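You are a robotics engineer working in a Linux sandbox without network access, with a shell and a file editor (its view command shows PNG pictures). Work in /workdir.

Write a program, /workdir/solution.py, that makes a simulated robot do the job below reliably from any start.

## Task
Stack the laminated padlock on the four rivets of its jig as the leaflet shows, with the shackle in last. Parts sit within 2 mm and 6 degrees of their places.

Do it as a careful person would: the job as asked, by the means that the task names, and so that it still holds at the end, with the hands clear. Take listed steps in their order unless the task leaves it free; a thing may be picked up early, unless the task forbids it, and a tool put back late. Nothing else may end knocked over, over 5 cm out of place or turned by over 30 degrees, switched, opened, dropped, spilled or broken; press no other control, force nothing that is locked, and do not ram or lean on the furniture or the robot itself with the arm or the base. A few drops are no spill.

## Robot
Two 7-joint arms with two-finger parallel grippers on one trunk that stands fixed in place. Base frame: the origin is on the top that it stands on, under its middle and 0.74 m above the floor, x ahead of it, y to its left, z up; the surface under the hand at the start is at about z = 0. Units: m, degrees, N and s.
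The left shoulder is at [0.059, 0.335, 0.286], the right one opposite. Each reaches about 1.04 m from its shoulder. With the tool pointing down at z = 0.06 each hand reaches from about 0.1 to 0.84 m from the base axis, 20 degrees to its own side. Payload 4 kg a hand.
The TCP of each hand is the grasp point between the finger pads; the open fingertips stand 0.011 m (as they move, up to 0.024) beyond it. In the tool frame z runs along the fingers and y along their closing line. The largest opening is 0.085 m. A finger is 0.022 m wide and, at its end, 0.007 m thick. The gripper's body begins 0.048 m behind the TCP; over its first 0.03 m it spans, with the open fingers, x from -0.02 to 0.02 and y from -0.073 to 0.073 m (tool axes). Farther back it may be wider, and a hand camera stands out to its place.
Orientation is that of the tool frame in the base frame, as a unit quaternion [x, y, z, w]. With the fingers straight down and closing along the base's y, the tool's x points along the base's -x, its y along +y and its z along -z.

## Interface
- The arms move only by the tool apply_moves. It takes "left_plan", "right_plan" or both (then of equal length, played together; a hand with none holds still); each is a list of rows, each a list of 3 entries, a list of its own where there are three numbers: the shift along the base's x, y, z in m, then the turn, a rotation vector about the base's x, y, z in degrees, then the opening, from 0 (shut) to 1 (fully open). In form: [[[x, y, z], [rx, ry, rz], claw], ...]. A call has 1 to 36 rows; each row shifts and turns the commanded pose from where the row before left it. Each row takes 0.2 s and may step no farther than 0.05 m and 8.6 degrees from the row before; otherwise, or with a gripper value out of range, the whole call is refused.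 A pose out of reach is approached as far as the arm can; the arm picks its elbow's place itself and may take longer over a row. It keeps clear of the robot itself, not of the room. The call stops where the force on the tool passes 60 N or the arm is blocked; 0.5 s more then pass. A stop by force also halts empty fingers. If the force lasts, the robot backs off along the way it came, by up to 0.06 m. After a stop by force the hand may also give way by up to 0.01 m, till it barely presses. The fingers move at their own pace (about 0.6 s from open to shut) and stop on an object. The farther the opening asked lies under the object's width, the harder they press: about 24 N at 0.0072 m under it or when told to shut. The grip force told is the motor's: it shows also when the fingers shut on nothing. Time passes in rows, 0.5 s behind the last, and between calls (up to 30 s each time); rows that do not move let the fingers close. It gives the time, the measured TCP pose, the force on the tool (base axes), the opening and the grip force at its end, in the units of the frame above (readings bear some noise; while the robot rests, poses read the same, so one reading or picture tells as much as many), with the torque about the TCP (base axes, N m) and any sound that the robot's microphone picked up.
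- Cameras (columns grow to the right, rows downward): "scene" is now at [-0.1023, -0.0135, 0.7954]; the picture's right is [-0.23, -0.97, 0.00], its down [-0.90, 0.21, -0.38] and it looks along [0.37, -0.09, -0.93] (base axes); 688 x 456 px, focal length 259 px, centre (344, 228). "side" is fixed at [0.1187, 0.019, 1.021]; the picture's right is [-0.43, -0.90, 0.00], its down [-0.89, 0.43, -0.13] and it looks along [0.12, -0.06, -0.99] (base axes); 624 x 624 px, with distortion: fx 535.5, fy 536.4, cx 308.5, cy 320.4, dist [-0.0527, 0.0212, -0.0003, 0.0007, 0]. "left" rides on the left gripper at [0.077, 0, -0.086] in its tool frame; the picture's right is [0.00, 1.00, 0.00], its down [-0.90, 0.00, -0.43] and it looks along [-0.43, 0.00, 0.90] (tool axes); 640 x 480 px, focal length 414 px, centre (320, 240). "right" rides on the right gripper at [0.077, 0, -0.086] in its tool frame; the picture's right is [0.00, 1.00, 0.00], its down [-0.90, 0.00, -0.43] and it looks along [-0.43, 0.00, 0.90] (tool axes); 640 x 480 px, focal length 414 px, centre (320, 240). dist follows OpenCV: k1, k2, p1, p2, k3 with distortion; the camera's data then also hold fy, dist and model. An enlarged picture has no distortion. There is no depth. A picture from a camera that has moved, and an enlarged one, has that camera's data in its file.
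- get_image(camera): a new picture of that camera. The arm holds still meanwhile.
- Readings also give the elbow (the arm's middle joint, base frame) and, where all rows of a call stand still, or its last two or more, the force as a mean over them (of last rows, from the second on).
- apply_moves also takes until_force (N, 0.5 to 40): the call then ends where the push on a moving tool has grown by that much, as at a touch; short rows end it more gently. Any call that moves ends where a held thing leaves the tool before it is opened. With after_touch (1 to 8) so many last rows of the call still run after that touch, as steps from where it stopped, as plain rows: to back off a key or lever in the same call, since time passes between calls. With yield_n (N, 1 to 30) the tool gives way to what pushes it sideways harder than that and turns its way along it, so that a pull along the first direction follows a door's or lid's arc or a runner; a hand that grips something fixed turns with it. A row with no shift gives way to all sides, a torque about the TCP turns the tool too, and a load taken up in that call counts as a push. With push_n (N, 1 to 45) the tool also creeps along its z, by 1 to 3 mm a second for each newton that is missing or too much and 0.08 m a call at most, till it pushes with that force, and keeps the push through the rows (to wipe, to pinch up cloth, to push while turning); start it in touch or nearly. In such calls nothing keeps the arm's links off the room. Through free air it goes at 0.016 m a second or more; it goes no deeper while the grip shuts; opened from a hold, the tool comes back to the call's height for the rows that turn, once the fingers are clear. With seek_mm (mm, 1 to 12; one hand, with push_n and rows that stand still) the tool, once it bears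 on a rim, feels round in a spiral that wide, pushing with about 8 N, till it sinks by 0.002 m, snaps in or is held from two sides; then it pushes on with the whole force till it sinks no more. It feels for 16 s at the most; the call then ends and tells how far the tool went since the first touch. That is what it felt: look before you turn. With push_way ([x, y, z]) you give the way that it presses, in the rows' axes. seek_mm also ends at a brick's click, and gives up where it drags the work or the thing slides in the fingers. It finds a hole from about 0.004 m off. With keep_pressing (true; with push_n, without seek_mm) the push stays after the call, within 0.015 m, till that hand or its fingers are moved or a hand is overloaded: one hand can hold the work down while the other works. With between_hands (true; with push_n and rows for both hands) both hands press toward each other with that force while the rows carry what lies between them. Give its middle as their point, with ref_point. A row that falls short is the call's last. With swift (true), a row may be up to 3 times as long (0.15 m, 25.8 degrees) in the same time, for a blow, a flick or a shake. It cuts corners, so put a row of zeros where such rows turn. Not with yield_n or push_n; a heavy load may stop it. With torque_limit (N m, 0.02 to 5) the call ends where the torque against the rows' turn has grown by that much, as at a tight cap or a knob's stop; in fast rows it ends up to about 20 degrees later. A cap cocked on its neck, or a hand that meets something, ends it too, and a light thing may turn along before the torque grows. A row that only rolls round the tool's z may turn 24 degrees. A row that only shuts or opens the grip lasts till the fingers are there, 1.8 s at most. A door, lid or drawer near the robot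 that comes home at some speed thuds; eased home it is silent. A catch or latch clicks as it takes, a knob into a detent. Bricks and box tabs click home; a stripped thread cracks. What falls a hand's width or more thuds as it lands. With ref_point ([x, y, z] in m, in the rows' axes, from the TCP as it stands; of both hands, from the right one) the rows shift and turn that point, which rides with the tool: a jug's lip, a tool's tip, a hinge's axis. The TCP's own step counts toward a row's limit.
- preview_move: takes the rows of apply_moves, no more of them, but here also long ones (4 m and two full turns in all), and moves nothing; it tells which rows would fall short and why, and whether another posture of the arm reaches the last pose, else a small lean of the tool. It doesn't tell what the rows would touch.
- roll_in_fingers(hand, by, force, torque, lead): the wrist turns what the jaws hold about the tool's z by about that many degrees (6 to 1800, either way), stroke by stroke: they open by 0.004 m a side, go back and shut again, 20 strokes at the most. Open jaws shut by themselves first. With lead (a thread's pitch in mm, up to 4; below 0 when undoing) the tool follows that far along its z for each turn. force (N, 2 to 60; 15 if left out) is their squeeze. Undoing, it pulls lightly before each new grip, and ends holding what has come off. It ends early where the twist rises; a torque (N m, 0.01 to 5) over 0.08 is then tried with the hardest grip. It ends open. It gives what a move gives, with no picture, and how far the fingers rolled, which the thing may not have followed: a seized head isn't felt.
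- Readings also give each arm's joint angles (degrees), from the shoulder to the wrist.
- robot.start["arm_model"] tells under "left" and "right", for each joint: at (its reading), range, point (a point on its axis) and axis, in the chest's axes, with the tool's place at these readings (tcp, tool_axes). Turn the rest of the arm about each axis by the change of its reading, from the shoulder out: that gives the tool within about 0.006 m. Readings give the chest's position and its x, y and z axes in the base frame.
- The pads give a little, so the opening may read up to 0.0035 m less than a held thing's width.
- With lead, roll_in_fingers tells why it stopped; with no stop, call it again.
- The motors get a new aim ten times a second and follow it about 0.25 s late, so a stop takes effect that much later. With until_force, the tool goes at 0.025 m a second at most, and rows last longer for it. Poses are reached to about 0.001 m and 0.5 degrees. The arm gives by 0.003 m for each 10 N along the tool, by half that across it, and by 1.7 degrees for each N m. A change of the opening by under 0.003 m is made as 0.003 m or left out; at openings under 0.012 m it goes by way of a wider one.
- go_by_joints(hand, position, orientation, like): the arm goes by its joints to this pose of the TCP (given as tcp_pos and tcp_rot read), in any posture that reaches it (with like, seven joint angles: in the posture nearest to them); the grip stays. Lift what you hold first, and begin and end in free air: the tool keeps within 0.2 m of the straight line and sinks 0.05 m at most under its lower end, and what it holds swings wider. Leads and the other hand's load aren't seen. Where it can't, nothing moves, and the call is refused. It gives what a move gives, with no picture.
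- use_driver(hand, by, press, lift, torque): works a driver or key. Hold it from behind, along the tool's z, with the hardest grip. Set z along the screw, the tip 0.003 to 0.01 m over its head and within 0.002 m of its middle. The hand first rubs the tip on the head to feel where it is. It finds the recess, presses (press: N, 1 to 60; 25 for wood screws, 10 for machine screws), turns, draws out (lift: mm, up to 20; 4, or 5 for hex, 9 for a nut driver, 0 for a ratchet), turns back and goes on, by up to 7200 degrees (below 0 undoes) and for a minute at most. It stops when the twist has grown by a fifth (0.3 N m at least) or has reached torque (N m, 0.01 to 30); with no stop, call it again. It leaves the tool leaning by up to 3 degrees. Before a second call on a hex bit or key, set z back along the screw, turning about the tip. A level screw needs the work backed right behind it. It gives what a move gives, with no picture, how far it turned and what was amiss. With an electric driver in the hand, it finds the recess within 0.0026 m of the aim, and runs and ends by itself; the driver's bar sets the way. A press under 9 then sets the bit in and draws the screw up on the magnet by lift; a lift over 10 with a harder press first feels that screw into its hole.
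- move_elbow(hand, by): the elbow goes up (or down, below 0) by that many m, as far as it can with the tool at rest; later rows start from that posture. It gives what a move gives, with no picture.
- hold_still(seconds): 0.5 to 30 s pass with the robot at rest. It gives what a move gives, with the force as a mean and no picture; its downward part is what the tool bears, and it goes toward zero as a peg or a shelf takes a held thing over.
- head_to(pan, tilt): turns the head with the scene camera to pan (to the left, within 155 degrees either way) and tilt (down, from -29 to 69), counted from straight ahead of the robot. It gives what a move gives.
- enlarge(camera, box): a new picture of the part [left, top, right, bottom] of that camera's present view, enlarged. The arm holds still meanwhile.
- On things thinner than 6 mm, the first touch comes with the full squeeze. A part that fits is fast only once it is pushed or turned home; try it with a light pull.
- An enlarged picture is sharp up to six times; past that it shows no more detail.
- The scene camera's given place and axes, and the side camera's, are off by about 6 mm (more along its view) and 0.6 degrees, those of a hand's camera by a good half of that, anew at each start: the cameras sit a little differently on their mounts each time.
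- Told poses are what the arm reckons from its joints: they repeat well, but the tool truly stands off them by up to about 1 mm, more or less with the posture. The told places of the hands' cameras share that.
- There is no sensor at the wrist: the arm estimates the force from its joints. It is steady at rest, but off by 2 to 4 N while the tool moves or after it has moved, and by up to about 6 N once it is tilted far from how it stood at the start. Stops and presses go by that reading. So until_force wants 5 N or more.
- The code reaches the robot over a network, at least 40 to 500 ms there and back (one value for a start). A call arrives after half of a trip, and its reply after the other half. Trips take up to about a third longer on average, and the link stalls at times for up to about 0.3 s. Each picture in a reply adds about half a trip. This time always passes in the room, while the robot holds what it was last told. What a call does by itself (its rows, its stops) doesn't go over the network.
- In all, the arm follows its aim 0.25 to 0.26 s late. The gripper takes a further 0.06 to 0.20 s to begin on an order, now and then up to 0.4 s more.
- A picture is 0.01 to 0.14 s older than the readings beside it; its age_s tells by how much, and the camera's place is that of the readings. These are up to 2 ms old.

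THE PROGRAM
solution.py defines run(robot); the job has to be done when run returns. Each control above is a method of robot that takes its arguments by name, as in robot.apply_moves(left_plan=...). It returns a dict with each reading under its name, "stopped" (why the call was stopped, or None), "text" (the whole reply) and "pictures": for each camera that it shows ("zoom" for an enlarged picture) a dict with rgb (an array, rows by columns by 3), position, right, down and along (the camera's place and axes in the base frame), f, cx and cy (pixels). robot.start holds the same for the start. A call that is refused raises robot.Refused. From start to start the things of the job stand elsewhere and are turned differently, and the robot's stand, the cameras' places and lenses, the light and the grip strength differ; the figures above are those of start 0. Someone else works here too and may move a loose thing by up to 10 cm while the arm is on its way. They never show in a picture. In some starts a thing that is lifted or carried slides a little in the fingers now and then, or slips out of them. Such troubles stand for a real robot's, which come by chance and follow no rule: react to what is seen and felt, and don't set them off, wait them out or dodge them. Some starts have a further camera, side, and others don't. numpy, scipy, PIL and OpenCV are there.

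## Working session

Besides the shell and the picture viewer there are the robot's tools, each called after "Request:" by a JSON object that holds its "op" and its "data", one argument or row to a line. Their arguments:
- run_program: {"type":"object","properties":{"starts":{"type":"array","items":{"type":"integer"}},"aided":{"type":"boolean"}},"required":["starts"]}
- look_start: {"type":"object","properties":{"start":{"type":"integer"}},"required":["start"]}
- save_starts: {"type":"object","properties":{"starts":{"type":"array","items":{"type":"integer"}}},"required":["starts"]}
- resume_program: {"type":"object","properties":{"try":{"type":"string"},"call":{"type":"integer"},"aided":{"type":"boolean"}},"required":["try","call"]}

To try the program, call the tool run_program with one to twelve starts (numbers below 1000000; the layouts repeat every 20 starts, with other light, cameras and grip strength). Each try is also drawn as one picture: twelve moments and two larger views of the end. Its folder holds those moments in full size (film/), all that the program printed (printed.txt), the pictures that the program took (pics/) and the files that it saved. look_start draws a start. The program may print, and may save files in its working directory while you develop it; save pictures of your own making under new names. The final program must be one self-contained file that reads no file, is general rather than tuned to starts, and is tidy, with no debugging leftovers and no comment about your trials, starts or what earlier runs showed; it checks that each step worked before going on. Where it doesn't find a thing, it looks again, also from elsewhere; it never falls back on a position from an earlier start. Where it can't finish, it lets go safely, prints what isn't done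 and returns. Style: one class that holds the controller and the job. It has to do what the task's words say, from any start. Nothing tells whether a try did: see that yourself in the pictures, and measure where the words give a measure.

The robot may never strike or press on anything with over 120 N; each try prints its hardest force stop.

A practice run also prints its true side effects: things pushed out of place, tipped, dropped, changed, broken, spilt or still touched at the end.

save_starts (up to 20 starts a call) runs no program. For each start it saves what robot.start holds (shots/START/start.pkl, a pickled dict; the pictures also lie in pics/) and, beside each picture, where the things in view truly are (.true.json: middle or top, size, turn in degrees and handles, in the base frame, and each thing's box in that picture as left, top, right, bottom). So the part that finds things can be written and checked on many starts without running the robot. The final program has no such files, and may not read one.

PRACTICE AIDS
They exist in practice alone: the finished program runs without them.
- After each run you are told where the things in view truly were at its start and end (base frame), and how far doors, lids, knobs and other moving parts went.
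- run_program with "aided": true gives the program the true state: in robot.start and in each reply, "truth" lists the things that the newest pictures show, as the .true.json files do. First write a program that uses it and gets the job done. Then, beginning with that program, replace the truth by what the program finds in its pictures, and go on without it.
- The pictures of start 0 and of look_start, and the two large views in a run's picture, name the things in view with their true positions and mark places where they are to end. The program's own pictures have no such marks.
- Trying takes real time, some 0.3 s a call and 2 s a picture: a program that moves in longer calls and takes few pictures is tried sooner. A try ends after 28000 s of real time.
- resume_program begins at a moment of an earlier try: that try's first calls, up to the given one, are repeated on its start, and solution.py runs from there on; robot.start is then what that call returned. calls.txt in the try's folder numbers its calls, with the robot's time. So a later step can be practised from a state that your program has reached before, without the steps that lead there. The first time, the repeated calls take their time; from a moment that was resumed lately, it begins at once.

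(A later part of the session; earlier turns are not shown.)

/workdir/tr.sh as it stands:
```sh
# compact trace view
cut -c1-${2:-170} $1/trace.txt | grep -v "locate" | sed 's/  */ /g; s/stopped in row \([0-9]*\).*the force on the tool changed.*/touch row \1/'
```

Request:
{"op": "run_program", "data": {
  "starts": [200,201,202,203,204,205,206,207],
  "aided": true
}}

```text
start 200: the program ran to its end; ended at 635 s after 332 calls; force stops 0; side effects: none; picture: runs/027_start200/film.png
truly, at the start (base frame, m): blue bumper middle [0.244, -0.286, 0.021], turned -80.0 degrees; silver body plate middle [0.223, 0.083, 0.019], turned -95.0 degrees; silver body plate middle [0.375, 0.165, 0.019], turned -95.0 degrees; silver body plate middle [0.239, 0.271, 0.019], turned -95.0 degrees; silver body plate middle [0.295, 0.077, 0.019], turned -95.0 degrees; silver body plate middle [0.303, 0.171, 0.019], turned -95.0 degrees; black window plate middle [0.367, 0.071, 0.019], turned -95.0 degrees; black window plate middle [0.311, 0.265, 0.019], turned -95.0 degrees; black window plate middle [0.315, -0.274, 0.019], turned -80.0 degrees; gold top plate middle [0.231, 0.177, 0.019], turned -95.0 degrees; gold top plate middle [0.383, 0.258, 0.019], turned -95.0 degrees; brass lock core middle [0.229, -0.159, 0.017], turned 17.0 degrees; red locking bar middle [0.351, -0.331, 0.015], turned 85.0 degrees; loose shackle middle [0.392, -0.297, 0.045], turned -80.0 degrees; laminated padlock leaflet middle [0.569, -0.091, 0.133], turned -90.0 degrees; plate board middle [0.303, 0.171, 0.009], turned -95.0 degrees
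truly, at the end (base frame, m): blue bumper middle [0.335, -0.08, 0.02], turned 90.0 degrees; silver body plate middle [0.335, -0.08, 0.033], turned -90.0 degrees; silver body plate middle [0.335, -0.08, 0.029], turned -90.0 degrees; silver body plate middle [0.335, -0.08, 0.041], turned -90.0 degrees; silver body plate middle [0.335, -0.08, 0.025], turned -90.0 degrees; silver body plate middle [0.335, -0.08, 0.037], turned -90.0 degrees; black window plate middle [0.335, -0.08, 0.053], turned -90.0 degrees; black window plate middle [0.335, -0.08, 0.049], turned -90.0 degrees; black window plate middle [0.335, -0.08, 0.045], turned -90.0 degrees; gold top plate middle [0.336, -0.08, 0.061], turned -90.0 degrees; gold top plate middle [0.336, -0.08, 0.057], turned -90.0 degrees; brass lock core middle [0.335, -0.081, 0.033], turned 56.0 degrees; red locking bar middle [0.335, -0.081, 0.049], turned 90.0 degrees; loose shackle middle [0.336, -0.08, 0.079], turned -90.0 degrees; padlock parts board middle [0.321, -0.309, 0.012], turned -80.0 degrees; plate board middle [0.303, 0.171, 0.009], turned -95.0 degrees
LOST bumper after 5.6s, moved [ 89.8 205.3 111. ], to jig [  0.7   0.3 144.2]
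retry bumper 16; LOST body plate after 5.1s, moved [   0.4 -105.8  113.6], to jig [ 40.2 139.6 144.9]
retry body plate 23; LOST core after 4.0s, moved [ 0.  -0.1 75.4], to jig [-105.3  -79.4  119.2]
retry core 16; retry core 16; retry core 16; retry core 16; LOST bar after 4.0s, moved [-0.4  0.1 75.9], to jig [  16.8 -253.9  117.5]
retry bar 43; retry bar 43; retry bar 43; The padlock is stacked.

start 201: the program ran to its end; ended at 1224 s after 504 calls; force stops 0; side effects: none; picture: runs/027_start201/film.png
truly, at the start (base frame, m): blue bumper middle [0.173, -0.219, 0.021], turned -83.0 degrees; silver body plate middle [0.172, 0.13, 0.019], turned -93.0 degrees; silver body plate middle [0.32, 0.218, 0.019], turned -93.0 degrees; silver body plate middle [0.18, 0.318, 0.019], turned -93.0 degrees; silver body plate middle [0.244, 0.127, 0.019], turned -93.0 degrees; silver body plate middle [0.248, 0.221, 0.019], turned -93.0 degrees; black window plate middle [0.316, 0.124, 0.019], turned -93.0 degrees; black window plate middle [0.252, 0.315, 0.019], turned -93.0 degrees; black window plate middle [0.245, -0.21, 0.019], turned -83.0 degrees; gold top plate middle [0.176, 0.224, 0.019], turned -93.0 degrees; gold top plate middle [0.324, 0.312, 0.019], turned -93.0 degrees; brass lock core middle [0.368, -0.304, 0.026], turned 44.0 degrees; red locking bar middle [0.289, -0.284, 0.015], turned 132.0 degrees; loose shackle middle [0.321, -0.237, 0.045], turned -83.0 degrees; laminated padlock leaflet middle [0.524, 0.009, 0.133], turned -90.0 degrees; rivet jig middle [0.285, -0.03, 0.034], turned -90.0 degrees
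truly, at the end (base frame, m): blue bumper middle [0.284, -0.029, 0.02], turned -90.0 degrees; silver body plate middle [0.284, -0.03, 0.033], turned -90.0 degrees; silver body plate middle [0.284, -0.03, 0.041], turned -89.0 degrees; silver body plate middle [0.284, -0.03, 0.037], turned -89.0 degrees; silver body plate middle [0.284, -0.03, 0.025], turned -90.0 degrees; silver body plate middle [0.285, -0.03, 0.029], turned -90.0 degrees; black window plate middle [0.285, -0.03, 0.049], turned -89.0 degrees; black window plate middle [0.284, -0.03, 0.053], turned -89.0 degrees; black window plate middle [0.285, -0.03, 0.045], turned -89.0 degrees; gold top plate middle [0.285, -0.03, 0.057], turned -90.0 degrees; gold top plate middle [0.284, -0.03, 0.061], turned -90.0 degrees; brass lock core middle [0.284, -0.03, 0.033], turned 123.0 degrees; red locking bar middle [0.285, -0.03, 0.049], turned 91.0 degrees; loose shackle middle [0.285, -0.03, 0.079], turned -90.0 degrees; padlock parts board middle [0.249, -0.246, 0.012], turned -83.0 degrees; plate board middle [0.248, 0.221, 0.009], turned -93.0 degrees
LOST bumper after 5.7s, moved [ 80.4 116.2 112. ], to jig [-32.3 -73.7 145.4]
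retry bumper 16; LOST body plate after 6.0s, moved [  -5.7 -113.5  114.1], to jig [ 29.5 134.3 145.5]
retry body plate 31; LOST core after 6.7s, moved [-67.3 248.6  91.7], to jig [ 18.7 -26.  145.4]
retry core 16; retry core 16; retry core 16; retry bar 43; LOST top plate after 4.7s, moved [ 0.5  0.1 83.5], to jig [-107.9  253.8  114.7]
retry top plate 55; LOST shackle after 4.9s, moved [ 5.1 65.7 83.5], to jig [  40.7 -141.2  144.9]
retry shackle 43; retry shackle 43; retry shackle 43; retry shackle 43; retry shackle 43; retry shackle 43; retry shackle 43; retry shackle 43; retry shackle 43; The padlock is stacked.

start 202: the program ran to its end; ended at 816 s after 400 calls; force stops 0; side effects: pressed on wallx- with the arm or base; picture: runs/027_start202/film.png
truly, at the start (base frame, m): blue bumper middle [0.172, -0.218, 0.021], turned -78.0 degrees; silver body plate middle [0.192, 0.108, 0.019], turned -91.0 degrees; silver body plate middle [0.338, 0.2, 0.019], turned -91.0 degrees; silver body plate middle [0.195, 0.296, 0.019], turned -91.0 degrees; silver body plate middle [0.264, 0.107, 0.019], turned -91.0 degrees; silver body plate middle [0.266, 0.201, 0.019], turned -91.0 degrees; black window plate middle [0.336, 0.106, 0.019], turned -91.0 degrees; black window plate middle [0.267, 0.295, 0.019], turned -91.0 degrees; black window plate middle [0.243, -0.203, 0.019], turned -78.0 degrees; gold top plate middle [0.194, 0.202, 0.019], turned -91.0 degrees; gold top plate middle [0.339, 0.294, 0.019], turned -91.0 degrees; brass lock core middle [0.182, -0.024, 0.017], turned -130.0 degrees; red locking bar middle [0.276, -0.263, 0.015], turned 112.0 degrees; loose shackle middle [0.32, -0.223, 0.045], turned -78.0 degrees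; laminated padlock leaflet middle [0.511, -0.086, 0.133], turned -90.0 degrees; rivet jig middle [0.285, -0.03, 0.034], turned -90.0 degrees
truly, at the end (base frame, m): blue bumper middle [0.285, -0.03, 0.02], turned 90.0 degrees; silver body plate middle [0.285, -0.03, 0.033], turned -90.0 degrees; silver body plate middle [0.285, -0.03, 0.025], turned -90.0 degrees; silver body plate middle [0.285, -0.03, 0.041], turned -90.0 degrees; silver body plate middle [0.285, -0.03, 0.029], turned -90.0 degrees; silver body plate middle [0.285, -0.03, 0.037], turned -90.0 degrees; black window plate middle [0.286, -0.03, 0.053], turned -90.0 degrees; black window plate middle [0.286, -0.031, 0.045], turned -90.0 degrees; black window plate middle [0.285, -0.031, 0.049], turned -90.0 degrees; gold top plate middle [0.286, -0.031, 0.057], turned -90.0 degrees; gold top plate middle [0.286, -0.031, 0.061], turned -90.0 degrees; brass lock core middle [0.285, -0.03, 0.033], turned -96.0 degrees; red locking bar middle [0.286, -0.031, 0.049], turned 90.0 degrees; loose shackle middle [0.286, -0.031, 0.079], turned 90.0 degrees; padlock parts board middle [0.25, -0.238, 0.012], turned -78.0 degrees; plate board middle [0.266, 0.201, 0.009], turned -91.0 degrees
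LOST bumper after 5.7s, moved [111.9 188.8  85.6], to jig [  0.6   0.6 118.7]
retry bumper 16; retry bumper 16; LOST core after 6.9s, moved [102.2  -5.8  74.6], to jig [ -0.1   0.4 118.9]
retry core 16; retry core 16; retry core 16; retry core 16; retry core 16; retry core 16; LOST bar after 6.5s, moved [ 10.7 233.1  65.9], to jig [  0.1   0.3 104.8]
retry bar 43; LOST shackle after 4.9s, moved [-26.6 171.   83.4], to jig [  8.6 -21.7 144.4]
retry shackle 43; retry shackle 43; The padlock is stacked.

start 203: the program ran to its end; ended at 660 s after 374 calls; force stops 0; side effects: none; picture: runs/027_start203/film.png
truly, at the start (base frame, m): blue bumper middle [0.182, -0.235, 0.021], turned -77.0 degrees; silver body plate middle [0.167, 0.155, 0.019], turned -99.0 degrees; silver body plate middle [0.324, 0.226, 0.019], turned -99.0 degrees; silver body plate middle [0.196, 0.341, 0.019], turned -99.0 degrees; silver body plate middle [0.239, 0.144, 0.019], turned -99.0 degrees; silver body plate middle [0.253, 0.237, 0.019], turned -99.0 degrees; black window plate middle [0.31, 0.133, 0.019], turned -99.0 degrees; black window plate middle [0.268, 0.33, 0.019], turned -99.0 degrees; black window plate middle [0.252, -0.22, 0.019], turned -77.0 degrees; gold top plate middle [0.182, 0.248, 0.019], turned -99.0 degrees; gold top plate middle [0.339, 0.319, 0.019], turned -99.0 degrees; brass lock core middle [0.153, -0.081, 0.017], turned -12.0 degrees; red locking bar middle [0.258, -0.299, 0.015], turned -68.0 degrees; loose shackle middle [0.33, -0.239, 0.045], turned -77.0 degrees; laminated padlock leaflet middle [0.53, -0.062, 0.133], turned -89.0 degrees; plate board middle [0.253, 0.237, 0.009], turned -99.0 degrees
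truly, at the end (base frame, m): blue bumper middle [0.287, -0.03, 0.02], turned -90.0 degrees; silver body plate middle [0.287, -0.03, 0.033], turned -90.0 degrees; silver body plate middle [0.287, -0.03, 0.025], turned -90.0 degrees; silver body plate middle [0.287, -0.03, 0.041], turned -90.0 degrees; silver body plate middle [0.287, -0.03, 0.029], turned -90.0 degrees; silver body plate middle [0.287, -0.03, 0.037], turned -90.0 degrees; black window plate middle [0.287, -0.03, 0.045], turned -90.0 degrees; black window plate middle [0.287, -0.03, 0.053], turned -90.0 degrees; black window plate middle [0.286, -0.03, 0.049], turned -90.0 degrees; gold top plate middle [0.286, -0.03, 0.057], turned -90.0 degrees; gold top plate middle [0.286, -0.03, 0.061], turned -90.0 degrees; brass lock core middle [0.287, -0.03, 0.033], turned -162.0 degrees; red locking bar middle [0.287, -0.031, 0.049], turned -90.0 degrees; loose shackle middle [0.286, -0.03, 0.079], turned -91.0 degrees; padlock parts board middle [0.26, -0.255, 0.012], turned -77.0 degrees; plate board middle [0.253, 0.237, 0.009], turned -99.0 degrees
LOST body plate after 2.7s, moved [ 12.5 -45.7 114.1], to jig [-20.4 221.9 146.8]
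retry body plate 31; LOST body plate after 2.7s, moved [ 26.4 -54.2 111.7], to jig [-62.5 316.4 145.9]
retry body plate 39; retry body plate 39; retry body plate 39; LOST core after 3.8s, moved [-0.4  0.2 74.7], to jig [-131.9  -51.   118.9]
retry core 16; retry core 16; LOST bar after 4.2s, moved [ 14.   61.  106.7], to jig [ -12.4 -208.8  144.7]
retry bar 43; LOST shackle after 3.9s, moved [-0.2  1.  82.7], to jig [  43.3 -208.   144.3]
retry shackle 43; The padlock is stacked.

start 204: the program ran to its end; ended at 928 s after 466 calls; force stops 0; side effects: none; picture: runs/027_start204/film.png
truly, at the start (base frame, m): blue bumper middle [0.233, -0.141, 0.021], turned -93.0 degrees; silver body plate middle [0.25, 0.132, 0.019], turned -86.0 degrees; silver body plate middle [0.386, 0.237, 0.019], turned -86.0 degrees; silver body plate middle [0.236, 0.32, 0.019], turned -86.0 degrees; silver body plate middle [0.322, 0.138, 0.019], turned -86.0 degrees; silver body plate middle [0.314, 0.231, 0.019], turned -86.0 degrees; black window plate middle [0.393, 0.143, 0.019], turned -86.0 degrees; black window plate middle [0.307, 0.325, 0.019], turned -86.0 degrees; black window plate middle [0.305, -0.145, 0.019], turned -93.0 degrees; gold top plate middle [0.243, 0.226, 0.019], turned -86.0 degrees; gold top plate middle [0.379, 0.33, 0.019], turned -86.0 degrees; brass lock core middle [0.201, -0.264, 0.026], turned 86.0 degrees; red locking bar middle [0.299, -0.233, 0.015], turned -93.0 degrees; loose shackle middle [0.374, -0.185, 0.045], turned -93.0 degrees; laminated padlock leaflet middle [0.569, 0.035, 0.133], turned -92.0 degrees; plate board middle [0.314, 0.231, 0.009], turned -86.0 degrees
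truly, at the end (base frame, m): blue bumper middle [0.335, 0.02, 0.02], turned -90.0 degrees; silver body plate middle [0.335, 0.02, 0.033], turned -90.0 degrees; silver body plate middle [0.349, 0.05, 0.039], turned -122.0 degrees; silver body plate middle [0.335, 0.02, 0.025], turned -90.0 degrees; silver body plate middle [0.335, 0.02, 0.037], turned -90.0 degrees; silver body plate middle [0.335, 0.02, 0.029], turned -90.0 degrees; black window plate middle [0.393, 0.143, 0.019], turned -86.0 degrees; black window plate middle [0.307, 0.325, 0.019], turned -86.0 degrees; black window plate middle [0.305, -0.145, 0.019], turned -93.0 degrees; gold top plate middle [0.243, 0.226, 0.019], turned -86.0 degrees; gold top plate middle [0.379, 0.33, 0.019], turned -86.0 degrees; brass lock core middle [0.323, 0.424, 0.017], turned -175.0 degrees; red locking bar middle [0.299, -0.233, 0.015], turned -93.0 degrees; loose shackle middle [0.374, -0.185, 0.045], turned -93.0 degrees; plate board middle [0.314, 0.231, 0.009], turned -86.0 degrees; padlock parts board middle [0.302, -0.181, 0.012], turned -93.0 degrees
LOST body plate after 6.1s, moved [ -51.2 -217.5  113.8], to jig [ -0.3  -0.4 145.3]
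LOST core after 4.2s, moved [-0.1  0.4 68.5], to jig [-130.4 -283.5  122.2]
retry core 16; retry core 16; retry core 16; retry core 16; retry core 16; retry core 16; retry core 16; retry core 16; retry core 16; retry core 16; retry core 16; LOST core after 2.5s, moved [-0.5  0.3 86.7], to jig [  95.6 -354.9  140.4]
retry core 16; retry core 16; retry core 16; retry core 16; Stopped: the core did not get to its place. Not stacked: core, window plate, bar, window plate, window plate, top plate, top plate, shackle

start 205: the program ran to its end; ended at 525 s after 281 calls; force stops 0; side effects: none; picture: runs/027_start205/film.png
truly, at the start (base frame, m): blue bumper middle [0.23, -0.321, 0.021], turned -88.0 degrees; silver body plate middle [0.241, 0.013, 0.019], turned -82.0 degrees; silver body plate middle [0.371, 0.125, 0.019], turned -82.0 degrees; silver body plate middle [0.216, 0.199, 0.019], turned -82.0 degrees; silver body plate middle [0.312, 0.022, 0.019], turned -82.0 degrees; silver body plate middle [0.3, 0.116, 0.019], turned -82.0 degrees; black window plate middle [0.383, 0.032, 0.019], turned -82.0 degrees; black window plate middle [0.287, 0.209, 0.019], turned -82.0 degrees; black window plate middle [0.302, -0.319, 0.019], turned -89.0 degrees; gold top plate middle [0.228, 0.106, 0.019], turned -82.0 degrees; gold top plate middle [0.358, 0.218, 0.019], turned -82.0 degrees; brass lock core middle [0.454, -0.465, 0.017], turned 62.0 degrees; red locking bar middle [0.265, -0.402, 0.015], turned -79.0 degrees; loose shackle middle [0.375, -0.353, 0.045], turned -88.0 degrees; laminated padlock leaflet middle [0.564, -0.089, 0.133], turned -86.0 degrees; padlock parts board middle [0.303, -0.355, 0.012], turned -88.0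 degrees
truly, at the end (base frame, m): blue bumper middle [0.336, -0.13, 0.02], turned -90.0 degrees; silver body plate middle [0.336, -0.13, 0.029], turned -91.0 degrees; silver body plate middle [0.336, -0.13, 0.033], turned -90.0 degrees; silver body plate middle [0.336, -0.13, 0.041], turned -90.0 degrees; silver body plate middle [0.336, -0.13, 0.025], turned -90.0 degrees; silver body plate middle [0.336, -0.13, 0.037], turned -90.0 degrees; black window plate middle [0.335, -0.13, 0.045], turned -90.0 degrees; black window plate middle [0.336, -0.13, 0.053], turned -90.0 degrees; black window plate middle [0.335, -0.13, 0.049], turned -90.0 degrees; gold top plate middle [0.335, -0.13, 0.057], turned -90.0 degrees; gold top plate middle [0.336, -0.13, 0.061], turned -90.0 degrees; brass lock core middle [0.336, -0.13, 0.033], turned 22.0 degrees; red locking bar middle [0.336, -0.13, 0.049], turned -90.0 degrees; loose shackle middle [0.336, -0.13, 0.079], turned -90.0 degrees; padlock parts board middle [0.303, -0.355, 0.012], turned -88.0 degrees
LOST core after 5.7s, moved [-34.5 224.5 101.9], to jig [  84.7 -110.6  146. ]
retry core 16; retry core 16; retry core 16; LOST bar after 3.9s, moved [ 0.5  0.6 73.8], to jig [ -71.8 -269.7  117.1]
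retry bar 43; The padlock is stacked.

start 206: the program ran to its end; ended at 796 s after 367 calls; force stops 0; side effects: none; picture: runs/027_start206/film.png
truly, at the start (base frame, m): blue bumper middle [0.291, -0.223, 0.021], turned -93.0 degrees; silver body plate middle [0.294, 0.129, 0.019], turned -78.0 degrees; silver body plate middle [0.415, 0.251, 0.019], turned -78.0 degrees; silver body plate middle [0.255, 0.313, 0.019], turned -78.0 degrees; silver body plate middle [0.364, 0.144, 0.019], turned -78.0 degrees; silver body plate middle [0.345, 0.236, 0.019], turned -78.0 degrees; black window plate middle [0.435, 0.159, 0.019], turned -78.0 degrees; black window plate middle [0.325, 0.328, 0.019], turned -78.0 degrees; black window plate middle [0.363, -0.227, 0.019], turned -93.0 degrees; gold top plate middle [0.275, 0.221, 0.019], turned -78.0 degrees; gold top plate middle [0.396, 0.343, 0.019], turned -78.0 degrees; brass lock core middle [0.249, -0.078, 0.017], turned -32.0 degrees; red locking bar middle [0.39, -0.297, 0.015], turned -135.0 degrees; loose shackle middle [0.433, -0.266, 0.045], turned -93.0 degrees; plate board middle [0.345, 0.236, 0.009], turned -78.0 degrees; laminated padlock leaflet middle [0.623, -0.045, 0.133], turned -91.0 degrees
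truly, at the end (base frame, m): blue bumper middle [0.386, -0.03, 0.02], turned -90.0 degrees; silver body plate middle [0.386, -0.03, 0.029], turned -90.0 degrees; silver body plate middle [0.386, -0.03, 0.037], turned -90.0 degrees; silver body plate middle [0.386, -0.03, 0.041], turned -90.0 degrees; silver body plate middle [0.386, -0.031, 0.025], turned -90.0 degrees; silver body plate middle [0.386, -0.03, 0.033], turned -90.0 degrees; black window plate middle [0.435, 0.159, 0.019], turned -78.0 degrees; black window plate middle [0.325, 0.328, 0.019], turned -78.0 degrees; black window plate middle [0.363, -0.227, 0.019], turned -93.0 degrees; gold top plate middle [0.275, 0.221, 0.019], turned -78.0 degrees; gold top plate middle [0.396, 0.343, 0.019], turned -78.0 degrees; brass lock core middle [0.073, -0.085, 0.008], turned -177.0 degrees; red locking bar middle [0.39, -0.297, 0.015], turned -135.0 degrees; loose shackle middle [0.433, -0.266, 0.045], turned -93.0 degrees; padlock parts board middle [0.361, -0.262, 0.012], turned -93.0 degrees; plate board middle [0.345, 0.236, 0.009], turned -78.0 degrees
LOST core after 5.1s, moved [137.2  47.5 101.6], to jig [  0.4   0.5 146.3]
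retry core 16; retry core 16; retry core 16; Stopped: no core was found. Not stacked: core, window plate, bar, window plate, window plate, top plate, top plate, shackle

start 207: the program ran to its end; ended at 731 s after 384 calls; force stops 0; side effects: none; picture: runs/027_start207/film.png
truly, at the start (base frame, m): blue bumper middle [0.228, -0.247, 0.021], turned -88.0 degrees; silver body plate middle [0.212, 0.099, 0.019], turned -103.0 degrees; silver body plate middle [0.373, 0.159, 0.019], turned -103.0 degrees; silver body plate middle [0.253, 0.283, 0.019], turned -103.0 degrees; silver body plate middle [0.282, 0.084, 0.019], turned -103.0 degrees; silver body plate middle [0.303, 0.175, 0.019], turned -103.0 degrees; black window plate middle [0.353, 0.068, 0.019], turned -103.0 degrees; black window plate middle [0.324, 0.267, 0.019], turned -103.0 degrees; black window plate middle [0.3, -0.244, 0.019], turned -88.0 degrees; gold top plate middle [0.233, 0.191, 0.019], turned -103.0 degrees; gold top plate middle [0.394, 0.251, 0.019], turned -103.0 degrees; brass lock core middle [0.221, -0.398, 0.017], turned 13.0 degrees; red locking bar middle [0.348, -0.302, 0.015], turned -80.0 degrees; loose shackle middle [0.373, -0.277, 0.045], turned -88.0 degrees; laminated padlock leaflet middle [0.575, -0.115, 0.133], turned -91.0 degrees; plate board middle [0.303, 0.175, 0.009], turned -103.0 degrees
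truly, at the end (base frame, m): blue bumper middle [0.337, -0.071, 0.02], turned -90.0 degrees; silver body plate middle [0.337, -0.071, 0.037], turned -90.0 degrees; silver body plate middle [0.337, -0.071, 0.025], turned -90.0 degrees; silver body plate middle [0.337, -0.071, 0.041], turned -90.0 degrees; silver body plate middle [0.337, -0.071, 0.029], turned -90.0 degrees; silver body plate middle [0.337, -0.071, 0.033], turned -90.0 degrees; black window plate middle [0.336, -0.072, 0.049], turned -90.0 degrees; black window plate middle [0.336, -0.072, 0.053], turned -90.0 degrees; black window plate middle [0.337, -0.072, 0.045], turned -90.0 degrees; gold top plate middle [0.337, -0.071, 0.061], turned -90.0 degrees; gold top plate middle [0.337, -0.071, 0.057], turned -90.0 degrees; brass lock core middle [0.337, -0.071, 0.033], turned 97.0 degrees; red locking bar middle [0.337, -0.071, 0.049], turned 90.0 degrees; loose shackle middle [0.337, -0.071, 0.079], turned -90.0 degrees; padlock parts board middle [0.301, -0.281, 0.012], turned -88.0 degrees; plate board middle [0.303, 0.175, 0.009], turned -103.0 degrees
LOST core after 3.9s, moved [ 0.3  0.3 72. ], to jig [-113.  -313.7  118.8]
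retry core 16; retry core 16; LOST bar after 5.0s, moved [  2.9 112.9 106.5], to jig [  14.5 -107.9  144.7]
retry bar 43; retry bar 43; retry bar 43; retry bar 43; retry bar 43; retry bar 43; retry bar 43; retry bar 43; LOST bar after 54.6s, moved [ 13.8 -11.2   9.4], to jig [  26.3 -159.7   52.7]
retry bar 43; retry bar 43; retry bar 43; LOST shackle after 3.9s, moved [ 1.3 33.3 82. ], to jig [  37.6 -173.5  144.5]
retry shackle 43; The padlock is stacked.
```

```bash
cd /workdir; sh tr.sh runs/027_start204 | grep -n -A28 "LOST body" | head -70; grep -A14 "LOST body" runs/027_start204/trace.txt | grep locate | cut -c1-160
```

```text
96:LOST body plate after 6.1s, moved [ -51.2 -217.5 113.8], to jig [ -0.3 -0.4 145.3]
97- set_down None
98- insert None
99- scan right (None,) [367. 11.5 219.5] missing {'body plate': 1} leaflet [471.9 37.5 0. -1.5 -63. -0. ] mount [[0.3, 1.59, -2.11, 0.07, -0.12, -0.09], [0.27, 1.5
100- scan right (None,) [426.6 81.8 269.8] missing {'body plate': 1} leaflet [472. 37.5 0. -1.5 -63. -0. ] mount [[0.3, 1.59, -2.11, 0.07, -0.12, -0.09], [0.27, 1.5
101- scan right (None,) [326.7 -59.4 269.1] missing {'body plate': 1} leaflet [472. 37.5 0. -1.5 -63. -0. ] mount [[0.3, 1.59, -2.11, 0.07, -0.12, -0.09], [0.27, 1.5
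102- confirm False
103- rummage p48 False 
104- confirm False
105- rummage p51 False 
106- scan right ('body plate',) [366.8 11.2 219.1] missing {'body plate': 1} leaflet [472. 37.5 0. -1.5 -63. -0. ] mount [[0.3, 1.59, -2.11, 0.07, -0.12, -0.09], [0
107- scan right ('body plate',) [426.8 81.6 269. ] missing {'body plate': 1} leaflet [472.1 37.5 0. -1.5 -63. -0. ] mount [[0.3, 1.59, -2.11, 0.07, -0.12, -0.09], [0
108- scan right ('body plate',) [326.4 -58.9 269.4] missing {'body plate': 1} leaflet [472.1 37.5 0. -1.5 -63. -0. ] mount [[0.3, 1.59, -2.11, 0.07, -0.12, -0.09], [0
109- scan right (None,) [ 366.1 -357.6 340.1] missing {'body plate': 1} leaflet [472.1 37.5 0. -1.5 -63. -0. ] mount [[0.3, 1.59, -2.11, 0.07, -0.12, -0.09], [0.27, 
110- scan right (None,) [ 377.7 -105.8 339.2] missing {'body plate': 1} leaflet [472.2 37.5 0. -1.5 -63. -0. ] mount [[0.3, 1.59, -2.11, 0.07, -0.12, -0.09], [0.27, 
111- scan right (None,) [ 297.9 -216.1 268.8] missing {'body plate': 1} leaflet [472.2 37.5 0. -1.5 -63. -0. ] mount [[0.3, 1.59, -2.11, 0.07, -0.12, -0.09], [0.27, 
112- scan right (None,) [ 443.6 -223.2 269.2] missing {'body plate': 1} leaflet [472.3 37.5 0. -1.5 -63. -0. ] mount [[0.3, 1.59, -2.11, 0.07, -0.12, -0.09], [0.27, 
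113- scan right (None,) [ 428.2 -451.3 269.5] missing {'body plate': 1} leaflet [472.3 37.5 0. -1.5 -63. -0. ] mount [[0.3, 1.59, -2.11, 0.07, -0.12, -0.09], [0.27, 
114- scan right (None,) [330.2 -7.8 269.6] missing {'body plate': 1} leaflet [472.3 37.5 0. -1.5 -63. -0. ] mount [[0.3, 1.59, -2.11, 0.07, -0.12, -0.09], [0.27, 1.5
115- scan right (None,) [ 331.2 -441.4 269.2] missing {'body plate': 1} leaflet [472.3 37.5 0. -1.5 -63. -0. ] mount [[0.3, 1.59, -2.11, 0.07, -0.12, -0.09], [0.27, 
116- scan left (None,) [365.8 357.3 339.3] missing {'body plate': 1} leaflet [472.4 37.5 0. -1.5 -63. -0. ] mount [[-1.85, -1.88, 3.54, 0.07, -0.13, 0.07], [-1.53, -1
117- scan left (None,) [377.9 105.9 339.6] missing {'body plate': 1} leaflet [472. 37.5 0. -1.5 -63. -0. ] mount [[-1.85, -1.88, 3.54, 0.07, -0.13, 0.07], [-1.53, -1
118- scan left (None,) [298.4 216.2 269.8] missing {'body plate': 1} leaflet [472. 37.5 0. -1.5 -63. -0. ] mount [[-1.85, -1.88, 3.54, 0.07, -0.13, 0.07], [-1.53, -1
119- scan left (None,) [442.6 222.9 269.6] missing {'body plate': 1} leaflet [471.9 37.5 0. -1.5 -63. -0. ] mount [[-1.85, -1.88, 3.54, 0.07, -0.13, 0.07], [-1.53, -1
120- scan left (None,) [428.4 450.9 269.8] missing {'body plate': 1} leaflet [471.9 37.5 0. -1.5 -63. -0. ] mount [[-1.85, -1.88, 3.54, 0.07, -0.13, 0.07], [-1.53, -1
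121- scan left (None,) [331. 8.6 269.1] missing {'body plate': 1} leaflet [471.9 37.5 0. -1.5 -63. -0. ] mount [[-1.85, -1.88, 3.54, 0.07, -0.13, 0.07], [-1.53, -1
122- scan left (None,) [330.8 441.5 268.8] missing {'body plate': 1} leaflet [471.9 37.5 0. -1.5 -63. -0. ] mount [[-1.85, -1.88, 3.54, 0.07, -0.13, 0.07], [-1.53, -1
123- confirm True
124-ADD body plate 39 True t=355.0 cpu=72
      locate p46 jig 0.43/71 [334.8  19.9  -0.1  90.   -0.    0. ] d0 [-1.1 -0.1  0.4  0.   0.   0.2]
      locate p47 body plate 0.83/96 [334.9  20.   35.3  90.2  -0.3   0.4] d0 [ 0.1  0.1 -3.6  0.3  0.4  0.2]
      locate p48 body plate 0.53/53 [303.8  16.6  48.6  89.    2.7  71.8] d0 [-30.9  -1.3  23.7 116.8 115.7  15.7]
      locate p49 jig 0.46/98 [335.1  20.    0.1  90.3   0.    0. ] d0 [ 0.3  0.1  0.2 -0.   0.   0.4]
      locate p50 body plate 0.75/88 [335.   20.2  35.7  89.9  -0.4   1. ] d0 [-0.2  0.3 -3.4  0.4  1.  -0.4]
      locate p51 body plate 0.47/21 [332.1  55.3  49.9  -1.   76.5  -6.7] d0 [ -3.   37.4  24.8  70.3  61.3 -55.7]
```

```bash
cd /workdir; sh tr.sh runs/027_start202 | grep -n -E "plan|LOST|ADD|scan|SHORT|straighten|rummage" | sed -n 1,200p | cut -c1-150 | grep -v "ADD body\|plan body\|plan window\|plan top\|ADD window\|ADD top"
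```

```text
1: straighten True
2: straighten True
15: scan left () [366. 359. 339.8] missing {'bumper': 1, 'body plate': 2, 'core': 1, 'window plate': 1, 'bar': 1, 'shackle': 1, 'jig': 1} leaflet [414
22: scan left () [377.7 105.4 338.4] missing {'bumper': 1, 'window plate': 1, 'bar': 1} leaflet [412.4 -71.4 0. -0.5 -63. -0. ] mount [[-2.26, 1.68, 5
26: scan right () [ 367. -357.4 339.4] missing {} leaflet [413.5 -84.2 0. 0. -63. 0. ] mount [[-0.19, -1.12, 3.82, 0.06, 0.09, 0.01]]
27: scan right () [ 378. -106.1 339.3] missing {} leaflet [412.9 -81.2 0. -0.5 -63. -0. ] mount [[-0.19, -1.12, 3.82, 0.06, 0.09, 0.01], [-0.29, -1.18
28: plan bumper [ 171.8 -217.7 17.1] left (0, 0, 3.5) [-1 0 0] w70 t0 cost 3.8 final True yaw 192>180 ok True
33: move left t=57.7 SHORT [ 0.1 0.6 26.8 -0.1 -0. 0. ] F [0.7, 1.8, 0.1] w 60.0 left the tool (injected) [74.4, 30.0, 23.5, 107.4, -16.1, 45.7, -41.9
34:LOST bumper after 5.7s, moved [111.9 188.8 85.6], to jig [ 0.6 0.6 118.7]
37: scan left (None,) [316.4 -30.3 219.3] missing {'bumper': 1} leaflet [412.9 -81.2 0. -0.5 -63. -0. ] mount [[-2.26, 1.68, 5.05, 0.31, 0.18, 0.18], 
38: scan left (None,) [375.7 48.8 269.2] missing {'bumper': 1} leaflet [412.9 -81.2 0. -0.5 -63. -0. ] mount [[-2.26, 1.68, 5.05, 0.31, 0.18, 0.18], [
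39: scan left (None,) [ 276.7 -100.1 268.9] missing {'bumper': 1} leaflet [412.9 -81.2 0. -0.5 -63. -0. ] mount [[-2.26, 1.68, 5.05, 0.31, 0.18, 0.18]
41: rummage p32 True [278.8 -20.5 46. 53.3 -63.7 1.1]
42:ADD bumper 16 False t=71.9 cpu=34
43: plan bumper [278.8 -20.5 46. ] left (18, 0, 3.5) [0 1 0] w40 t32 cost 19.4 final False yaw 54>45 ok True
50:ADD bumper 16 False t=118.0 cpu=35
51: plan bumper [ 298. -382. 0.] left (0, 0, 3.5) [-1 0 0] w70 t-10 cost 5.9 final True yaw 135>180 ok True
57: move left t=143.1 SHORT [-0.1 0.1 3.3 -0.1 -0.1 -0.1] F [0.0, 1.0, 1.8] w 69.9 touch row 33
61:ADD bumper 16 True t=146.2 cpu=36
68: move left t=168.1 SHORT [-0.3 0.1 3. 0.1 0.2 0.2] F [0.6, 1.3, 1.4] w 64.0 touch row 27
79: move left t=192.0 SHORT [ 0. -0.2 2.2 0. 0.2 -0. ] F [0.3, 0.0, 1.7] w 64.0 touch row 25
90: move left t=215.6 SHORT [-0.6 0.6 2.1 -0.1 -0. 0.2] F [0.2, -1.2, 2.2] w 64.0 touch row 23
101: move right t=250.0 SHORT [-0.1 -0.1 2.4 0. -0.1 -0.1] F [-0.3, -1.1, 2.7] w 64.0 touch row 21
112: move right t=275.4 SHORT [ 0.2 0.5 2.8 -0.2 -0.1 0.2] F [-1.4, -2.2, 2.2] w 64.0 touch row 19
117: plan core [180.2 -24.2 -0. ] right (0, 0, 23) [-0. -1. -0.] w16 t0 cost 1.6 final True yaw -180>-90 ok True
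122: move right t=295.8 SHORT [-0.2 -0.3 -0.3 -0.1 -0.1 0. ] F [-0.8, -0.9, 0.7] w 5.1 left the tool (injected) [43.0, 25.3, -13.5, 115.4, 9.0, 40.3, 
123:LOST core after 6.9s, moved [102.2 -5.8 74.6], to jig [ -0.1 0.4 118.9]
126: scan right (None,) [316. -37.8 219.6] missing {'core': 1} leaflet [412.9 -81.2 0. -0.5 -63. -0. ] mount [[-0.19, -1.12, 3.82, 0.06, 0.09, 0.01], 
127: scan right (None,) [375.9 40.5 268.9] missing {'core': 1} leaflet [412.9 -81.2 0. -0.5 -63. -0. ] mount [[-0.19, -1.12, 3.82, 0.06, 0.09, 0.01], 
128: scan right (None,) [ 276.1 -108.3 269.6] missing {'core': 1} leaflet [412.9 -81.2 0. -0.5 -63. -0. ] mount [[-0.19, -1.12, 3.82, 0.06, 0.09, 0.01
130: rummage p58 True [286.4 -21.8 46.2 -0.5 -2.2 75.5]
131:ADD core 16 False t=308.5 cpu=58
132: scan right (None,) [317.4 -47.1 219.7] missing {'core': 1} leaflet [412.9 -81.2 0. -0.5 -63. -0. ] mount [[-0.19, -1.12, 3.82, 0.06, 0.09, 0.01],
133: scan right (None,) [377.8 30.5 269.5] missing {'core': 1} leaflet [412.9 -81.2 0. -0.5 -63. -0. ] mount [[-0.19, -1.12, 3.82, 0.06, 0.09, 0.01], 
134: scan right (None,) [ 273.7 -124. 269.6] missing {'core': 1} leaflet [412.9 -81.2 0. -0.5 -63. -0. ] mount [[-0.19, -1.12, 3.82, 0.06, 0.09, 0.01]
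136: rummage p64 True [284.2 -22. 49.6 179.5 0.4 -76.4]
137:ADD core 16 False t=338.1 cpu=78
138: scan right (None,) [315.6 -47.4 219.1] missing {'core': 1} leaflet [412.9 -81.2 0. -0.5 -63. -0. ] mount [[-0.19, -1.12, 3.82, 0.06, 0.09, 0.01],
139: scan right (None,) [375.8 31.1 269. ] missing {'core': 1} leaflet [412.9 -81.2 0. -0.5 -63. -0. ] mount [[-0.19, -1.12, 3.82, 0.06, 0.09, 0.01], 
140: scan right (None,) [ 272.1 -124.6 269.9] missing {'core': 1} leaflet [412.9 -81.2 0. -0.5 -63. -0. ] mount [[-0.19, -1.12, 3.82, 0.06, 0.09, 0.01
142: rummage p70 True [ 284.1 -21.9 49.8 -179.9 2.7 -76.8]
143:ADD core 16 False t=367.6 cpu=99
144: plan core [284.1 -21.9 49.8] right (0, 0, 23) [-1. -0. -0.] w16 t0 cost 29.7 final False yaw -90>-135 ok True
149: scan right (None,) [315.1 -53.7 218.9] missing {'core': 1} leaflet [412.9 -81.2 0. -0.5 -63. -0. ] mount [[-0.19, -1.12, 3.82, 0.06, 0.09, 0.01],
150: scan right (None,) [375.4 25.6 269.7] missing {'core': 1} leaflet [412.9 -81.2 0. -0.5 -63. -0. ] mount [[-0.19, -1.12, 3.82, 0.06, 0.09, 0.01], 
151: scan right (None,) [ 271.8 -131.2 269.1] missing {'core': 1} leaflet [412.9 -81.2 0. -0.5 -63. -0. ] mount [[-0.19, -1.12, 3.82, 0.06, 0.09, 0.01
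153: rummage p77 True [ 284.4 -22. 49.2 -179.6 4.4 -76.2]
154:ADD core 16 False t=414.2 cpu=121
155: plan core [284.4 -22. 49.2] right (0, 0, 23) [-1. -0. -0.] w16 t0 cost 31.9 final False yaw -90>-135 ok True
157: move right t=443.8 SHORT [-0.4 -0.5 16.5 -0.1 0.2 -0.3] F [-0.2, -0.2, 1.0] w 27.2 touch row 11
164:ADD core 16 False t=460.9 cpu=126
165: plan core [296.6 405.5 7.9] right (0, 0, 23) [-1. -0. -0.] w16 t-53 cost 20.3 final False yaw -135>-135 ok True
170: move right t=482.0 SHORT [0.1 0.1 2.9 0.1 0.2 0.1] F [-4.3, -0.2, 1.4] w 15.6 touch row 12
171: move right t=483.4 SHORT [ 0.2 0.3 2.8 -0.3 -0. 0.1] F [-4.5, 0.6, 0.9] w 15.6 touch row 2
173:ADD core 16 False t=486.3 cpu=126
174: plan core [188.5 -29.5 0. ] right (0, 0, 23) [-0.9 -0.5 -0. ] w16 t0 cost 1.3 final True yaw -105>-90 ok True
184:ADD core 16 True t=507.7 cpu=127
196: move right t=537.3 SHORT [131. 168.4 -1.4 0.8 0.1 39.3] F [-0.3, -0.8, -0.9] w 69.5 stopped in row 16 (right hand): the arm was blocked (upper ar
197: move right t=539.2 SHORT [128.5 165.6 0.3 0.4 0.3 39. ] F [-2.5, -3.6, 2.3] w 69.5 stopped in row 3 (right hand): the arm was blocked (upper arm 
198: plan bar [ 275.6 -262. 9. ] left (0, 0, 8.5) [1 0 0] w27 t0 cost 11.2 final True yaw 22>0 ok True
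203: move left t=560.2 SHORT [-0.2 0.2 -0.6 -0.1 0.2 0. ] F [-0.4, 0.0, -0.1] w 16.7 left the tool (injected) [47.8, 31.6, -13.9, 107.1, 10.6, 42.3, 1
204:LOST bar after 6.5s, moved [ 10.7 233.1 65.9], to jig [ 0.1 0.3 104.8]
207: scan left (None,) [318.6 -29.7 219.7] missing {'bar': 1} leaflet [412.9 -81.2 0. -0.5 -63. -0. ] mount [[-2.26, 1.68, 5.05, 0.31, 0.18, 0.18], [-
208: scan left (None,) [377. 49.9 269.3] missing {'bar': 1} leaflet [412.9 -81.2 0. -0.5 -63. -0. ] mount [[-2.26, 1.68, 5.05, 0.31, 0.18, 0.18], [-2.
209: scan left (None,) [278.8 -99.7 269.5] missing {'bar': 1} leaflet [412.9 -81.2 0. -0.5 -63. -0. ] mount [[-2.26, 1.68, 5.05, 0.31, 0.18, 0.18], [-
211: rummage p92 True [290.3 -24.7 48. 93.6 2.7 18.1]
212:ADD bar 43 False t=570.9 cpu=143
213: plan bar [290.3 -24.7 48. ] left (0, 0, 8.5) [0 1 0] w11 t0 cost 4.5 final True yaw 93>90 ok True
223:ADD bar 43 True t=606.7 cpu=144
241: move left t=648.9 SHORT [ 0.5 -0.2 2.8 0.2 -0.1 0.2] F [-0.6, 1.0, 3.2] w 64.0 touch row 13
252: move right t=678.9 SHORT [ 0. -0. 2. -0.1 -0.1 -0.2] F [-0.4, -1.4, 0.8] w 64.0 touch row 11
268: plan shackle [ 319.1 -223.5 9. ] right (0, 0, 40) [-1 0 0] w47.6 t0 cost 2.8 final True yaw -168>-180 ok True
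273: move right t=721.2 SHORT [ 8.6 -21.7 15.8 -0.3 -0.1 1.4] F [-1.1, -0.3, -0.5] w 37.6 left the tool (injected) [10.4, 31.8, -56.0, 114.3, 33.9, 52
274:LOST shackle after 4.9s, moved [-26.6 171. 83.4], to jig [ 8.6 -21.7 144.4]
282: scan right (None,) [326.1 -60.6 219.9] missing {'shackle': 1} leaflet [412.9 -81.2 0. -0.5 -63. -0. ] mount [[-0.19, -1.12, 3.82, 0.06, 0.09, 0.0
288: scan right (None,) [384.8 9.7 269.2] missing {'shackle': 1} leaflet [413.1 -81.2 0. -0.5 -63. -0. ] mount [[-0.19, -1.12, 3.82, 0.06, 0.09, 0.01]
294: scan right (None,) [ 282.3 -137.7 269.3] missing {} leaflet [413.1 -81.2 0. -0.5 -63. -0. ] mount [[-0.19, -1.12, 3.82, 0.06, 0.09, 0.01], [-0.29
295:ADD shackle 43 False t=739.2 cpu=155
296: move right t=750.2 SHORT [105.7 228. 59.6 14.1 0.3 40.8] F [-0.9, -2.0, -2.3] w 85.1 stopped in row 10 (right hand): the arm was blocked (upper a
297: move right t=752.2 SHORT [105.7 224.5 58.6 13.2 0.5 40. ] F [-1.8, -4.3, 1.4] w 85.1 stopped in row 3 (right hand): the arm was blocked (upper ar
298: plan shackle [ 223.4 -173.9 4.7] left (0, 0, 40) [1 0 0] w47.6 t-10 cost 32.6 final False yaw 104>104 ok False
299: plan shackle [ 223.4 -173.9 4.7] right (0, 0, 40) [-1 0 0] w47.6 t10 cost 33.2 final False yaw -76>-31 ok True
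304: move right t=774.7 SHORT [ 0.5 0.1 2.1 -0.3 0.1 -0.1] F [-1.9, -0.7, 1.7] w 47.1 touch row 12
307:ADD shackle 43 False t=778.8 cpu=160
308: plan shackle [472.9 165. 4.7] right (0, 0, 40) [1 0 0] w47.6 t-53 cost 26.3 final True yaw -211>-180 ok True
318:ADD shackle 43 True t=808.6 cpu=161
319: move right t=814.2 SHORT [121.9 67.5 0.5 -11.5 7.2 -24.1] F [-2.3, -1.0, 1.8] w 52.4 stopped in row 19 (right hand): the arm was blocked (upper a
320: move right t=816.2 SHORT [123.2 72. -0.1 -11.1 6.4 -21.3] F [-2.5, -1.6, -0.8] w 52.4 stopped in row 3 (right hand): the arm was blocked (upper a
```

```bash
cd /workdir; grep -h "blocked" runs/027_start202/trace.txt | cut -c1-330; echo; sed -n '184,198p' <(sh tr.sh runs/027_start202 250); grep -l "blocked" runs/*/trace.txt; grep -n -i "blocked" runs/027_start202/calls.txt | cut -c1-300 | head
```

```text
    move right t=537.3 SHORT [131.  168.4  -1.4   0.8   0.1  39.3] F [-0.3, -0.8, -0.9] w 69.5 stopped in row 16 (right hand): the arm was blocked (upper arm on something outside); the commanded pose is no  [-64.6, 65.5, -99.8, 118.2, 63.2, 86.2, 54.5]
    move right t=539.2 SHORT [128.5 165.6   0.3   0.4   0.3  39. ] F [-2.5, -3.6, 2.3] w 69.5 stopped in row 3 (right hand): the arm was blocked (upper arm on something outside); the commanded pose is now  [-65.6, 62.9, -98.0, 118.3, 62.0, 83.9, 55.9]
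    move right t=750.2 SHORT [105.7 228.   59.6  14.1   0.3  40.8] F [-0.9, -2.0, -2.3] w 85.1 stopped in row 10 (right hand): the arm was blocked (upper arm on something outside); the commanded pose is no  [-64.7, 66.0, -109.4, 113.2, 48.7, 89.2, 56.0]
    move right t=752.2 SHORT [105.7 224.5  58.6  13.2   0.5  40. ] F [-1.8, -4.3, 1.4] w 85.1 stopped in row 3 (right hand): the arm was blocked (upper arm on something outside); the commanded pose is now  [-65.7, 63.7, -107.3, 113.3, 47.9, 87.3, 57.3]
    move right t=814.2 SHORT [121.9  67.5   0.5 -11.5   7.2 -24.1] F [-2.3, -1.0, 1.8] w 52.4 stopped in row 19 (right hand): the arm was blocked (upper arm on something outside); the commanded pose is no  [-66.5, 62.9, -91.2, 109.6, 64.9, 95.8, 4.0]
    move right t=816.2 SHORT [123.2  72.   -0.1 -11.1   6.4 -21.3] F [-2.5, -1.6, -0.8] w 52.4 stopped in row 3 (right hand): the arm was blocked (upper arm on something outside); the commanded pose is now  [-66.7, 61.1, -90.0, 110.5, 64.3, 92.9, 7.0]

ADD core 16 True t=507.7 cpu=127
 plan window plate [266.6 294.7 17. ] right (0, 0, 2) [1 0 0] w64 t0 cost 0.8 final True yaw -1>-0 ok True
 recognise p83 window plate 0.88 [267.3 295.6 17. 89.1 0. 0. ]
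 move right t=518.3 ok [ 0.5 -0.1 -0.7 0.1 0.2 0. ] F [-1.1, -1.1, 1.8] w 74.9 
 squeeze t=519.9 w 64.0 force 31.1
 pick [ 0.4 -0. 13.8 90. -0.1 179.8] w 64.0 jig [285.5 -30.1 0.3 89.8 0. 0. ]
 measure [ -0.2 0. 14.5 90. -0.1 179.3] w 64.0 jig [286.8 -30.1 1. 89.8 0. 0. ]
 move right t=529.5 ok [-0.3 0.2 1.3 0.1 -0.1 -0.2] F [-2.6, -1.2, 3.8] w 64.0 
 lower True
 confirm True
 insert None
ADD window plate 43 True t=532.2 cpu=128
 move right t=537.3 SHORT [131. 168.4 -1.4 0.8 0.1 39.3] F [-0.3, -0.8, -0.9] w 69.5 stopped in row 16 (right hand): the arm was blocked (upper arm on something outside); the commanded pose is no [-64.6, 65.5, -99.8, 118.2, 63.2, 86.2, 54.
 move right t=539.2 SHORT [128.5 165.6 0.3 0.4 0.3 39. ] F [-2.5, -3.6, 2.3] w 69.5 stopped in row 3 (right hand): the arm was blocked (upper arm on something outside); the commanded pose is now [-65.6, 62.9, -98.0, 118.3, 62.0, 83.9, 55.9
 plan bar [ 275.6 -262. 9. ] left (0, 0, 8.5) [1 0 0] w27 t0 cost 11.2 final True yaw 22>0 ok True
runs/027_start202/trace.txt
```

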